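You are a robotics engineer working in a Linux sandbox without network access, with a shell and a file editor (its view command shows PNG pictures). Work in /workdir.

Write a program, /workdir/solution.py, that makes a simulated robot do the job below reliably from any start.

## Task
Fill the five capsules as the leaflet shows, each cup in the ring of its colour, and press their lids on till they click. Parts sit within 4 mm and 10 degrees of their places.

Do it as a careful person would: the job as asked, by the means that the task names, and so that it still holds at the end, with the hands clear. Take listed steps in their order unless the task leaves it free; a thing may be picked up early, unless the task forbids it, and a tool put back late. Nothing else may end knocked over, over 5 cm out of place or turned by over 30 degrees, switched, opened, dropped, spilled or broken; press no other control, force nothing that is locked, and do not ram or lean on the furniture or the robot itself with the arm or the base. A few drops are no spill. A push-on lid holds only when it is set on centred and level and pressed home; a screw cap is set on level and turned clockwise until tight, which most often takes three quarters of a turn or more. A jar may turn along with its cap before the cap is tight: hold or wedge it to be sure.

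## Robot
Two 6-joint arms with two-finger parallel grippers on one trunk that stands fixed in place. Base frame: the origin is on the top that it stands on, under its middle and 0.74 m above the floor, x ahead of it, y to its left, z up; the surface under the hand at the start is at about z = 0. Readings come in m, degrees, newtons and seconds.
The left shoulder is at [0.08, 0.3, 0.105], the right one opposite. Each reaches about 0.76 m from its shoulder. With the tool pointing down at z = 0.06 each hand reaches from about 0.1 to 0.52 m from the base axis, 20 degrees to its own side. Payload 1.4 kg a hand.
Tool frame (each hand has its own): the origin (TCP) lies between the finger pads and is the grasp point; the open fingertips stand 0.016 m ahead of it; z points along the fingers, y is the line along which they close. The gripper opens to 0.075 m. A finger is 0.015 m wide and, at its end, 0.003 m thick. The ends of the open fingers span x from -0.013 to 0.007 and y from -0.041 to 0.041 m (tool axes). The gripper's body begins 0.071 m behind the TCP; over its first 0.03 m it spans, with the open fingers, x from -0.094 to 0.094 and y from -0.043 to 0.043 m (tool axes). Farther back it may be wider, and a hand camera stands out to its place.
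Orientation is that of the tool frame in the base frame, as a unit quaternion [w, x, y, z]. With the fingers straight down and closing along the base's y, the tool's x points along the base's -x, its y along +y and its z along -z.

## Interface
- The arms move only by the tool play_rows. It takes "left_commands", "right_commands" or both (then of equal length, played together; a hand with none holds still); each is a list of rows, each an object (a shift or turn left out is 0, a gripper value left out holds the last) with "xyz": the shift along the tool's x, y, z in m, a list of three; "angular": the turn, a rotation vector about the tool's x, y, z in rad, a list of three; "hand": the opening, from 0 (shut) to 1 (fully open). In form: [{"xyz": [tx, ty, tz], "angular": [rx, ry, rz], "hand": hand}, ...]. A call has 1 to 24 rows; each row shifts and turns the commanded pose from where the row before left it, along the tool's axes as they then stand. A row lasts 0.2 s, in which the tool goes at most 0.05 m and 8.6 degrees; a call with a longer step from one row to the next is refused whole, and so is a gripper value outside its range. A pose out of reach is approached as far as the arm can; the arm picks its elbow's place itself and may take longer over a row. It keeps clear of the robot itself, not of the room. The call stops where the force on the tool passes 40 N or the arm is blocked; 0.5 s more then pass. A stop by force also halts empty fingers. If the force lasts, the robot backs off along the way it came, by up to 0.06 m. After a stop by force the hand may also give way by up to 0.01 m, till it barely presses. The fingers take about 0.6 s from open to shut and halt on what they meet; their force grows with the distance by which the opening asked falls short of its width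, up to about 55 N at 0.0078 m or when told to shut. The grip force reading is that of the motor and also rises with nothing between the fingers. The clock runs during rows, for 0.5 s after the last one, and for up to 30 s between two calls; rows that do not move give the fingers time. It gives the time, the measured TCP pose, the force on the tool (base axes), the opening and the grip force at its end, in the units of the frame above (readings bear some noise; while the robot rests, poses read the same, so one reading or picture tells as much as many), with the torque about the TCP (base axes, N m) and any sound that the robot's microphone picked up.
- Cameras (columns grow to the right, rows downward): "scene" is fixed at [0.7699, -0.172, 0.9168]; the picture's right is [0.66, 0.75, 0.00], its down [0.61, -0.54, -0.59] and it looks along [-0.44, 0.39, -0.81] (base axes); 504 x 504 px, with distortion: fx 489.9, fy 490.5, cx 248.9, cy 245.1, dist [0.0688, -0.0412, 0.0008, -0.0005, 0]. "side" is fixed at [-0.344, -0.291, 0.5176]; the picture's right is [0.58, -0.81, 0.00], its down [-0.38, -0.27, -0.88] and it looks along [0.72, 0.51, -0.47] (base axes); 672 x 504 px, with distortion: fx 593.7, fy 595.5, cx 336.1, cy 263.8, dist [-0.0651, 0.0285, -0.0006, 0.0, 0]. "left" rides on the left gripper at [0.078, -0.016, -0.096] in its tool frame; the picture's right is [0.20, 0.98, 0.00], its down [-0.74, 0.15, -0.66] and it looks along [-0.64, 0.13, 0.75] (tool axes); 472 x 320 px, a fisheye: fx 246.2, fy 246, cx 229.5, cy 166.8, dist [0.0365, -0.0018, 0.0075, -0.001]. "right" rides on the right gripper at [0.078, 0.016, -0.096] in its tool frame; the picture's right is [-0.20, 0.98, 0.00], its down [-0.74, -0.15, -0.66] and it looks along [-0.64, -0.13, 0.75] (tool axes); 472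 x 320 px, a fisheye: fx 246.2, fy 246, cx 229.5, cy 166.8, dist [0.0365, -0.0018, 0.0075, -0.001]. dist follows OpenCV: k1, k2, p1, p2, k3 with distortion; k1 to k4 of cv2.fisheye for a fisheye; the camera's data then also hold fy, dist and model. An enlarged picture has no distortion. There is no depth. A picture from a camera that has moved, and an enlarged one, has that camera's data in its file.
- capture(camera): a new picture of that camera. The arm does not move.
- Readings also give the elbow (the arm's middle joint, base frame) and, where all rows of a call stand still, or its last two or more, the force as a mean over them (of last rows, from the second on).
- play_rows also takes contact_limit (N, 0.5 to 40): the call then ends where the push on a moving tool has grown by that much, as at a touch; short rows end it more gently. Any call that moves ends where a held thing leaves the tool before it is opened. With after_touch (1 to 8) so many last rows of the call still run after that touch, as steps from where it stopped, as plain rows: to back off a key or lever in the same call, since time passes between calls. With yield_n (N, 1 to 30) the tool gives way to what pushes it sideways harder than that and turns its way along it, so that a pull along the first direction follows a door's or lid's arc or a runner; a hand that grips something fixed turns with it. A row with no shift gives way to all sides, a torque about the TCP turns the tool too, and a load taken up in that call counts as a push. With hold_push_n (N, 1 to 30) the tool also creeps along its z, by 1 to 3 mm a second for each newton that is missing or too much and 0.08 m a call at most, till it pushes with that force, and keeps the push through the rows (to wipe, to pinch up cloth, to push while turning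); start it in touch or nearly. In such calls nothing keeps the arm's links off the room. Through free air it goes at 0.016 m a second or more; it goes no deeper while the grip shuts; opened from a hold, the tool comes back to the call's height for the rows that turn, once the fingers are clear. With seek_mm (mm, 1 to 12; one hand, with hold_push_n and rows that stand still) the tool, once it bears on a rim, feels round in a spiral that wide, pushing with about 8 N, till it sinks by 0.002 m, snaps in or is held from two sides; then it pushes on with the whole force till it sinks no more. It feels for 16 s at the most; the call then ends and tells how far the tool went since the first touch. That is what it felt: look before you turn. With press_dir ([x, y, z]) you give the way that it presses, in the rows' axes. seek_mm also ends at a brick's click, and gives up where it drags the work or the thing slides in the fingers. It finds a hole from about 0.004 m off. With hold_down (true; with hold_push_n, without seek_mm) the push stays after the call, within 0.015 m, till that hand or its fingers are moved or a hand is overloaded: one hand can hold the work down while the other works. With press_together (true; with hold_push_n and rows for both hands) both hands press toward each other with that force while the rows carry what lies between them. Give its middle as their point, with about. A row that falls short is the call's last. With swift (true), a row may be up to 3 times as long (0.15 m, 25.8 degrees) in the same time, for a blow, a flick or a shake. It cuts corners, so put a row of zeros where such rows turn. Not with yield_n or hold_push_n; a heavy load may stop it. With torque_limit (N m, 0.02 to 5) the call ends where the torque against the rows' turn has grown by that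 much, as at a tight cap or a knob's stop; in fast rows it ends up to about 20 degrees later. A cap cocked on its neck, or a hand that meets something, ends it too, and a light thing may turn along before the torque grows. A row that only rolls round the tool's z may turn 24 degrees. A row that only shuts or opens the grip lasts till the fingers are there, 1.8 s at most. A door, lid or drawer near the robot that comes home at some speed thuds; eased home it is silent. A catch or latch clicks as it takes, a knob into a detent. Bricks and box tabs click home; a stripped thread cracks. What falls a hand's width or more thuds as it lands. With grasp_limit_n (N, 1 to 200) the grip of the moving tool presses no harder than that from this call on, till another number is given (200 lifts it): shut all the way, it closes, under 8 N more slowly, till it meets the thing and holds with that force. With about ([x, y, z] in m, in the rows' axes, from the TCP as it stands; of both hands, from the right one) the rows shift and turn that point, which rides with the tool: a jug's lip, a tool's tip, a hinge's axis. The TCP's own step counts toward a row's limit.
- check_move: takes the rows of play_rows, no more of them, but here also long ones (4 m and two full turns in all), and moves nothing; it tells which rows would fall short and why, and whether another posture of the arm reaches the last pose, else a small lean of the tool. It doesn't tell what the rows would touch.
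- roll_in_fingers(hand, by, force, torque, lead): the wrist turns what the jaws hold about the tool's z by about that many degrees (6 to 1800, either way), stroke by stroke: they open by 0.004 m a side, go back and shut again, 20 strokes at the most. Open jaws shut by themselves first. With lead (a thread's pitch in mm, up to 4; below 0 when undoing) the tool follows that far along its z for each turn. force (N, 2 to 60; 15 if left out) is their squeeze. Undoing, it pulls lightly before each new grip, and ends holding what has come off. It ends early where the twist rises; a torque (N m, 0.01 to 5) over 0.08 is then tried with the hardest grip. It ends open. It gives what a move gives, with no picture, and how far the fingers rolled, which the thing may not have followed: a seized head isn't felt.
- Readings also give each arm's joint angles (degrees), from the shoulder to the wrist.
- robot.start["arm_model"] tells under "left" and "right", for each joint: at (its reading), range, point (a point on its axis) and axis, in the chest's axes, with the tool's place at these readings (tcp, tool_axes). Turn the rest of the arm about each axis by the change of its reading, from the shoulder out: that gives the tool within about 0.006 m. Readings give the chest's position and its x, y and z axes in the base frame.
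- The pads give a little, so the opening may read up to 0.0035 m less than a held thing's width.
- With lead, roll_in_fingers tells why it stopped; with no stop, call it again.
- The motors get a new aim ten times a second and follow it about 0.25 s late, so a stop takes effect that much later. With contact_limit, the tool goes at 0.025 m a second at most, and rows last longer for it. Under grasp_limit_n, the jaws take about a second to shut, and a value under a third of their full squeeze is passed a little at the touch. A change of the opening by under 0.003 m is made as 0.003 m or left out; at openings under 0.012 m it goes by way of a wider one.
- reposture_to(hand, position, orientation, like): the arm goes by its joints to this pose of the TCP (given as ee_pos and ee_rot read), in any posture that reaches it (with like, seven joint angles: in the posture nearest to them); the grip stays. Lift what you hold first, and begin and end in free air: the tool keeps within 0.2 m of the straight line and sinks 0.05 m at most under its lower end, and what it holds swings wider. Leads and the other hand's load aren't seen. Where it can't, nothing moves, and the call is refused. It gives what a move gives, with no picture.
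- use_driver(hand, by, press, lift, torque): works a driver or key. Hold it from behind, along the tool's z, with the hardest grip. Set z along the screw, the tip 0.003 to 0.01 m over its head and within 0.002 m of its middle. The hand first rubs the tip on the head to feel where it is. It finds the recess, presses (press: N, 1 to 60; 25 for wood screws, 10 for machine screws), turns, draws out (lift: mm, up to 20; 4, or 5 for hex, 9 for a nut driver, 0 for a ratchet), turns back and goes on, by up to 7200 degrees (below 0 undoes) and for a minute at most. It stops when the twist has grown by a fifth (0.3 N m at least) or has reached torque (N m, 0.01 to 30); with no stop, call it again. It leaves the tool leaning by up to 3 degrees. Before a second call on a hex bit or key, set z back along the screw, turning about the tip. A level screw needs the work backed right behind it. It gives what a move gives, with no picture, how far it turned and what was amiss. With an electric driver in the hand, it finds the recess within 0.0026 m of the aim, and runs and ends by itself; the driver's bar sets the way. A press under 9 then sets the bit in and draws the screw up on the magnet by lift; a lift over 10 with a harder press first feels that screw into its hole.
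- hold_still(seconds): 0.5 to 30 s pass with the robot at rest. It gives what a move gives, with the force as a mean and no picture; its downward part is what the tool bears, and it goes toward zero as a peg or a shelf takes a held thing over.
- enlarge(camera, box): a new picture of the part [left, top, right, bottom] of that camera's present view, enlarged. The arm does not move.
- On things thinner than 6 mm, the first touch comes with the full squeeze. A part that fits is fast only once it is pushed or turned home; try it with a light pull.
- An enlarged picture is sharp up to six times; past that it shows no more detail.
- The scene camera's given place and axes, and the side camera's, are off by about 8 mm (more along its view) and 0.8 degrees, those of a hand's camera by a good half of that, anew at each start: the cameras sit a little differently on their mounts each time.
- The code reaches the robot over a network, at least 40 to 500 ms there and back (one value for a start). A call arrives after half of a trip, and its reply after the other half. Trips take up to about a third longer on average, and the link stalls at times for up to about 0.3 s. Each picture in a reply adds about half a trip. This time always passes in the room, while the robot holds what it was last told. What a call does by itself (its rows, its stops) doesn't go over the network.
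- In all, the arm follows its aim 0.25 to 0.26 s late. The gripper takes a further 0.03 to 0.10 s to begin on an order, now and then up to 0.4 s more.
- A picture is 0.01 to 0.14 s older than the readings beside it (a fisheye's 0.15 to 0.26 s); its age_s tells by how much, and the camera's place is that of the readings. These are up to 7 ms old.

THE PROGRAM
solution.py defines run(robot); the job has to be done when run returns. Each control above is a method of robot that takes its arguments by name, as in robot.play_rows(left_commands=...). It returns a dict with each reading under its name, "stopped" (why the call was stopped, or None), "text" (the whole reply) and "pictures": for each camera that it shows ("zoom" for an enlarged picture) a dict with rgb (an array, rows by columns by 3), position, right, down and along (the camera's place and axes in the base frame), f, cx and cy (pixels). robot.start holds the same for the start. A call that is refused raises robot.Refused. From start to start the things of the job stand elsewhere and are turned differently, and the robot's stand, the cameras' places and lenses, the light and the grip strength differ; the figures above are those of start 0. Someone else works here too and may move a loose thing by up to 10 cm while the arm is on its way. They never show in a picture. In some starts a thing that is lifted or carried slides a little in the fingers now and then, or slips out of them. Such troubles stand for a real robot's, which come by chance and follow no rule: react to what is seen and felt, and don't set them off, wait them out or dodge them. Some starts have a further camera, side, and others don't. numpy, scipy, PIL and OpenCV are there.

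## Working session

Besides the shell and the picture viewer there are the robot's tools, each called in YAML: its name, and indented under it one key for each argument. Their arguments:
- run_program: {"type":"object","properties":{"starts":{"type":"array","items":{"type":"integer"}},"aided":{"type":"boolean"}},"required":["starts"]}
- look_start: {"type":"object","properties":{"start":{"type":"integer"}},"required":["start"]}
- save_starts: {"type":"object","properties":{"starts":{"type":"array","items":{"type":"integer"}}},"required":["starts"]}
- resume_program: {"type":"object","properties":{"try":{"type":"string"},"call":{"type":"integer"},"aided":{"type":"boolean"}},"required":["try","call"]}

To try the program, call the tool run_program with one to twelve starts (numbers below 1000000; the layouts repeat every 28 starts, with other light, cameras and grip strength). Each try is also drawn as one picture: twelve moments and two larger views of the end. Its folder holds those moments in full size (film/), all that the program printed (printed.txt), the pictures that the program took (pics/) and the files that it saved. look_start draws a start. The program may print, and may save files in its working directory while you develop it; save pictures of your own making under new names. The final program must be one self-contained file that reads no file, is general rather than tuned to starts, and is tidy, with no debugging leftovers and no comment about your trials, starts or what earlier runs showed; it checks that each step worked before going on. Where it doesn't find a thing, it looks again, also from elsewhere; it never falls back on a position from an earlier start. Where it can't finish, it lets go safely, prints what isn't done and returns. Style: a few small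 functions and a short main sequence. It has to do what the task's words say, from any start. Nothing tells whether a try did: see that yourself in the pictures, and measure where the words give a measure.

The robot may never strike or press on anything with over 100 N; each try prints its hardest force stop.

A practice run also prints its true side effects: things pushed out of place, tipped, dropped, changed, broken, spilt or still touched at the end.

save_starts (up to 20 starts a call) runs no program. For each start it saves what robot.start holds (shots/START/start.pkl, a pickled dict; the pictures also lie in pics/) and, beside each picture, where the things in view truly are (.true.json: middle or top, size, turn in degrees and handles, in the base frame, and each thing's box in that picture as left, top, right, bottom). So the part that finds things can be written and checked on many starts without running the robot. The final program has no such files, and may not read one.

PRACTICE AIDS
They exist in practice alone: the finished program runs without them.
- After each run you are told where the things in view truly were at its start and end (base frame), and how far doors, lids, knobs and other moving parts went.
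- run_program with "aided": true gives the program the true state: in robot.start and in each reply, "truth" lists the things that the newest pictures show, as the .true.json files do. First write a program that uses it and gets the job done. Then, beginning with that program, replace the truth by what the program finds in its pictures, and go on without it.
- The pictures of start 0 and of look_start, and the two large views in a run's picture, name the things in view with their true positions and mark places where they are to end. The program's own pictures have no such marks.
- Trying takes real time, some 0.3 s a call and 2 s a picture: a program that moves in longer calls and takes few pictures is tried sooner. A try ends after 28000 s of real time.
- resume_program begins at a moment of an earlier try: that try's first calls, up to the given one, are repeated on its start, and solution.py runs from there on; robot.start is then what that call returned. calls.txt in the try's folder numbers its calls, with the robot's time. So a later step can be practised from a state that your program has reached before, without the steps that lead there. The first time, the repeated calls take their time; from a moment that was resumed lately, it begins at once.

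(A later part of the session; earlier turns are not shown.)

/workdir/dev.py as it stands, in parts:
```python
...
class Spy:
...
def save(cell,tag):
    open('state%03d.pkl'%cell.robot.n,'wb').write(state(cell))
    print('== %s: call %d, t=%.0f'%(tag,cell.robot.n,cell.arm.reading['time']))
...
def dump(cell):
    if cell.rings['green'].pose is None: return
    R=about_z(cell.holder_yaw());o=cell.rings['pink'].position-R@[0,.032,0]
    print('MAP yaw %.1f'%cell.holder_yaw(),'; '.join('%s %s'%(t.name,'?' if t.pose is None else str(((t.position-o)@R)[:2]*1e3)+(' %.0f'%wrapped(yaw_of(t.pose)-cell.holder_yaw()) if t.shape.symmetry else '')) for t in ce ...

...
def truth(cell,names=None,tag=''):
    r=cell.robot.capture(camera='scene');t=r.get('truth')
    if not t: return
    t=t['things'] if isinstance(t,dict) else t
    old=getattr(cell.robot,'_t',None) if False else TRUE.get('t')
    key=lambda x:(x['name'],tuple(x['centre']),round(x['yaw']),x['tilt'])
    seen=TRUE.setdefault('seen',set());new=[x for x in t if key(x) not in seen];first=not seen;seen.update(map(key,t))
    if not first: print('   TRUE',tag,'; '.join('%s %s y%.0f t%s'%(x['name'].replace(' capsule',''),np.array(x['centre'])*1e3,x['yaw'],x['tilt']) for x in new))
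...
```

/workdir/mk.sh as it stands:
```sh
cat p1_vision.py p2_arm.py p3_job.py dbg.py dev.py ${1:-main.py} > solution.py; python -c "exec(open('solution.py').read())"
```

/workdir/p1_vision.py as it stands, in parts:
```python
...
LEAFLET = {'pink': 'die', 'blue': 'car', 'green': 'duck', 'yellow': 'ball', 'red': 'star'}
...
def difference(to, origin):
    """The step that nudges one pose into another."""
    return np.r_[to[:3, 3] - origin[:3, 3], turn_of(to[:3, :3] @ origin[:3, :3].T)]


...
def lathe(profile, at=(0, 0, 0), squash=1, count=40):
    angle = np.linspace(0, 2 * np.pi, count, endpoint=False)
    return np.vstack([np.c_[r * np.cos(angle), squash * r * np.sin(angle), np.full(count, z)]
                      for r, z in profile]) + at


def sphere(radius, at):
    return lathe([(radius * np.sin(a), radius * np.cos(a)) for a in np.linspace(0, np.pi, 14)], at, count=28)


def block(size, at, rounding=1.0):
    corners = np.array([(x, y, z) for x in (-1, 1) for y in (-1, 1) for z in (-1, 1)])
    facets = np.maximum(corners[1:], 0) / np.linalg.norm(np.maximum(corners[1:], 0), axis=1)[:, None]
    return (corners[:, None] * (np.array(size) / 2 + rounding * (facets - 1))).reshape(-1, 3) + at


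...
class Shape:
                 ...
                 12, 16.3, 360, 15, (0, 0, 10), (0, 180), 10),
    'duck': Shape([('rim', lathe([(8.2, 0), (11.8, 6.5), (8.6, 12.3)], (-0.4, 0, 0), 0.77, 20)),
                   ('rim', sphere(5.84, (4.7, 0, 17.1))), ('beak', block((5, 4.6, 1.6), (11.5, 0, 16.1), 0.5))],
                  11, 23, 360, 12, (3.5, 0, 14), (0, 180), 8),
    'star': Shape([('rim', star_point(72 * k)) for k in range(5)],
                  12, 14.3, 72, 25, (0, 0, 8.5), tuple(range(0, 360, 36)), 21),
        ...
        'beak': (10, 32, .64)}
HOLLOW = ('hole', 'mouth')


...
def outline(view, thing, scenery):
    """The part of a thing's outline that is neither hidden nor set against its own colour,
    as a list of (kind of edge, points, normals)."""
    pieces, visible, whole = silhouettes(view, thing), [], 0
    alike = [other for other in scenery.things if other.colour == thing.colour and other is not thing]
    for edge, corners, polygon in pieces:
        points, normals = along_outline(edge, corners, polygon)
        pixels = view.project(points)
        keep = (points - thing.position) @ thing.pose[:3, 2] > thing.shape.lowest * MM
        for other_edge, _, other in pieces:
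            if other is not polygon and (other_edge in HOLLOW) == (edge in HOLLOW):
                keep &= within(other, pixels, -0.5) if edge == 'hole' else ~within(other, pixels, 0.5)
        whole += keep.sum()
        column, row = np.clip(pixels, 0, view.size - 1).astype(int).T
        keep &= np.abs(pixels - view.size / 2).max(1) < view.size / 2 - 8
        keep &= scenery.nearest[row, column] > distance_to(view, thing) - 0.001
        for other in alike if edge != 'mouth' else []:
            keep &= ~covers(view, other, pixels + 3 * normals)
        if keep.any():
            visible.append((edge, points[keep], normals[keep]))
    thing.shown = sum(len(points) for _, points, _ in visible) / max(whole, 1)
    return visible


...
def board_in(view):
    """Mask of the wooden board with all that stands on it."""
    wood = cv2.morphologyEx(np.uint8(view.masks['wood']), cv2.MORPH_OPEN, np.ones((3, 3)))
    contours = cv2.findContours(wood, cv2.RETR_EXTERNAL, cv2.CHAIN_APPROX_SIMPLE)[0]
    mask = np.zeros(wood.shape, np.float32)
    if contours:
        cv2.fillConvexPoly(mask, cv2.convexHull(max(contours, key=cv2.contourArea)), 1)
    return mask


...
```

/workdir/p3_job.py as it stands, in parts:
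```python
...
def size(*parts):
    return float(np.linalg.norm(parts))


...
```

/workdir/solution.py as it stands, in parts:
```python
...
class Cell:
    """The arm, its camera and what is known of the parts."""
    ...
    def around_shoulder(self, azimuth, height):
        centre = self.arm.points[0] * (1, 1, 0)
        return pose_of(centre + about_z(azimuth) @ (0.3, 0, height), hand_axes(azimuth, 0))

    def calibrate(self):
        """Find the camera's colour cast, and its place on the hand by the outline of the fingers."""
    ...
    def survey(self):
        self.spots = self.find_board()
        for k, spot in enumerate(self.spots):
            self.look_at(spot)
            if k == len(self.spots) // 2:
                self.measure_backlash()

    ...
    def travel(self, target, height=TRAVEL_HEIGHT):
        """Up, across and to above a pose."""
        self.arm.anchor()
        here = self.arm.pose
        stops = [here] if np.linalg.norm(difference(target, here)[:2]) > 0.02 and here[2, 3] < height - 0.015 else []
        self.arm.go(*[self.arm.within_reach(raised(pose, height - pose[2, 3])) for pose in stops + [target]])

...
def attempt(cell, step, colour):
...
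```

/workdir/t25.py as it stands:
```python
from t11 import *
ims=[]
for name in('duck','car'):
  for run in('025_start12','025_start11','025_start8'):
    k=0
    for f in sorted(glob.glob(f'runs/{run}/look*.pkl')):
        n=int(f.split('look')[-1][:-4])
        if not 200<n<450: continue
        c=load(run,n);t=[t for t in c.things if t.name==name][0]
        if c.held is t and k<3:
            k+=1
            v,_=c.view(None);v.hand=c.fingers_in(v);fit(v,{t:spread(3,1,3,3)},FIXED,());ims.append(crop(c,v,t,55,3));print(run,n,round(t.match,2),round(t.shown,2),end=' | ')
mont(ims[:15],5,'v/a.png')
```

View /workdir/v/a.png

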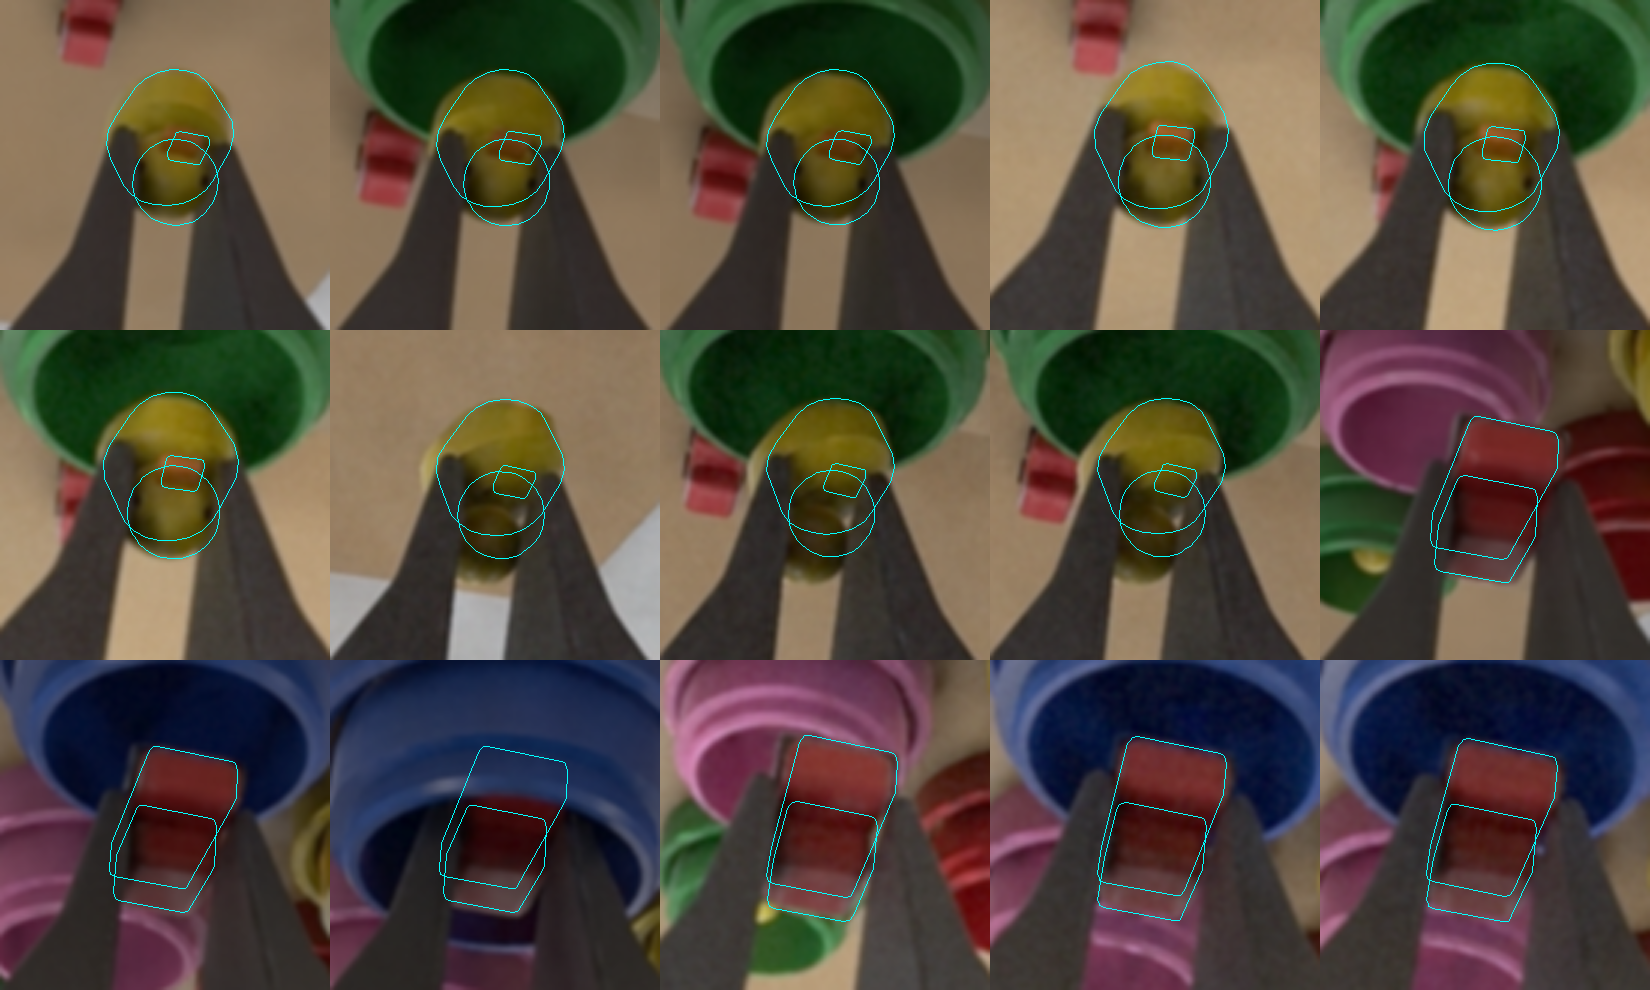

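```bash
cd /workdir && python - <<'E'
s=open('p1_vision.py').read()
def rep(a,b):
    global s
    assert s.count(a)==1,(s.count(a),a)
    s=s.replace(a,b)
i=s.index("    'duck': Shape(");j=s.index("    'star': Shape(")
s=s[:i]+"""    'duck': Shape([('rim', lathe([(8.9, 0), (11.9, 8.6), (7.6, 12.3)], (-0.6, 0, 0), 0.79, 24)),
                   ('head', sphere(5.84, (4.7, 0, 17.1))), ('beak', block((5, 4.9, 1.8), (11.5, 0, 16.1), 0.5))],
                  11, 23, 360, 12, (3.5, 0, 14), (0, 180), 8),
"""+s[j:]
rep("""HOLLOW = ('hole', 'mouth')""","""HOLLOW = ('hole', 'mouth')
CUT_BY = {'rim': ('rim', 'head', 'beak'), 'head': ('rim', 'beak'), 'beak': ('head',), 'hole': ('hole',)}""")
rep("""(other_edge in HOLLOW) == (edge in HOLLOW):""","""other_edge in CUT_BY.get(edge, ()):""")
rep("""        cv2.fillConvexPoly(mask, cv2.convexHull(max(contours, key=cv2.contourArea)), 1)
""","""        least = max(map(cv2.contourArea, contours)) / 8
        cv2.fillConvexPoly(mask, cv2.convexHull(np.vstack([c for c in contours if cv2.contourArea(c) >= least])), 1)
""")
open('p1_vision.py','w').write(s)
E
cat > main.py <<'E'
def run(robot):
    cell=Cell(Spy(robot));truth(cell)
    cell.calibrate();cell.survey();dump(cell);save(cell,'survey');print(np.degrees(cell.arm.backlash).round(2).tolist())
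    job(cell)
def job(cell):
    colours=sorted(LEAFLET,key=lambda c:-size(*cell.rings[c].position-cell.arm.points[0]))
    for step,done in((set_cup,lambda c:cell.cups[c].settled),(put_toy,lambda c:cell.toys[c].settled),(close_capsule,lambda c:False)):
        for c in list(colours):
            if done(c): continue
            ok=attempt(cell,step,c);truth(cell);save(cell,'%s %s %s'%(step.__name__,c,ok))
            if not ok:
                colours.remove(c)
                if cell.held: return
    cell.travel(cell.around_shoulder(30,.13));truth(cell)
    verdict(cell)
E
cat >> dev.py <<'E'
def verdict(cell):
    t=cell.robot.capture(camera='scene').get('truth')
    if not t: return
    t=t['things'] if isinstance(t,dict) else t
    print('END',' '.join('%s%s'%(x['name'].replace(' capsule','').replace(' ','_'),(np.array(x['centre'])*1e3).astype(int).tolist()) for x in t if 'lid' in x['name']).replace(', ',','))
_release=Cell.release
def release(s,gap,pose):
    t=s.held;est=difference(t.pose,pose)*U
    T=getattr(s.robot,'truth',None) if 'truth' in s.robot.__dict__ else None
    if T:
        T=T['things'] if isinstance(T,dict) else T
        T=[x for x in T if t.name.split()[-1] in x['name'] and t.name.split()[0] in x['name']]
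        T=sorted(T,key=lambda x:-x['centre'][2])[:1]
    print('   release',t.name,'est',est,'true',['%s y%.0f t%s'%(np.array(x['centre'])*1e3,x['yaw'],x['tilt']) for x in T or []])
    _release(s,gap,pose)
Cell.release=release
E
sh mk.sh; python t25.py; python t20.py 025_start5 300 10 1; python -m pyflakes solution.py 2>/dev/null | head
```

```text
025_start12 334 0.83 0.44 | 025_start12 336 0.59 0.48 | 025_start12 338 0.59 0.48 | 025_start11 332 0.91 0.47 | 025_start11 335 0.71 0.48 | 025_start11 339 0.76 0.48 | 025_start8 376 0.66 0.43 | 025_start8 379 0.6 0.45 | 025_start8 381 0.6 0.44 | 025_start12 369 0.48 0.46 | 025_start12 372 0.7 0.43 | 025_start12 374 0.0 0.43 | 025_start11 368 0.7 0.43 | 025_start11 370 0.35 0.46 | 025_start11 374 0.56 0.48 | 025_start8 402 0.77 0.36 | 025_start8 404 0.86 0.37 | 025_start8 406 0.83 0.38 | 025_start5 13 0.7s ['PHANTOM lid 0.92']
025_start5 288 0.5s ['miss duck m0.24 d103']
21
star 8/83 0/81 0/93
die -1/92 -5/83
duck -1/65 0/53
car 4/72
```

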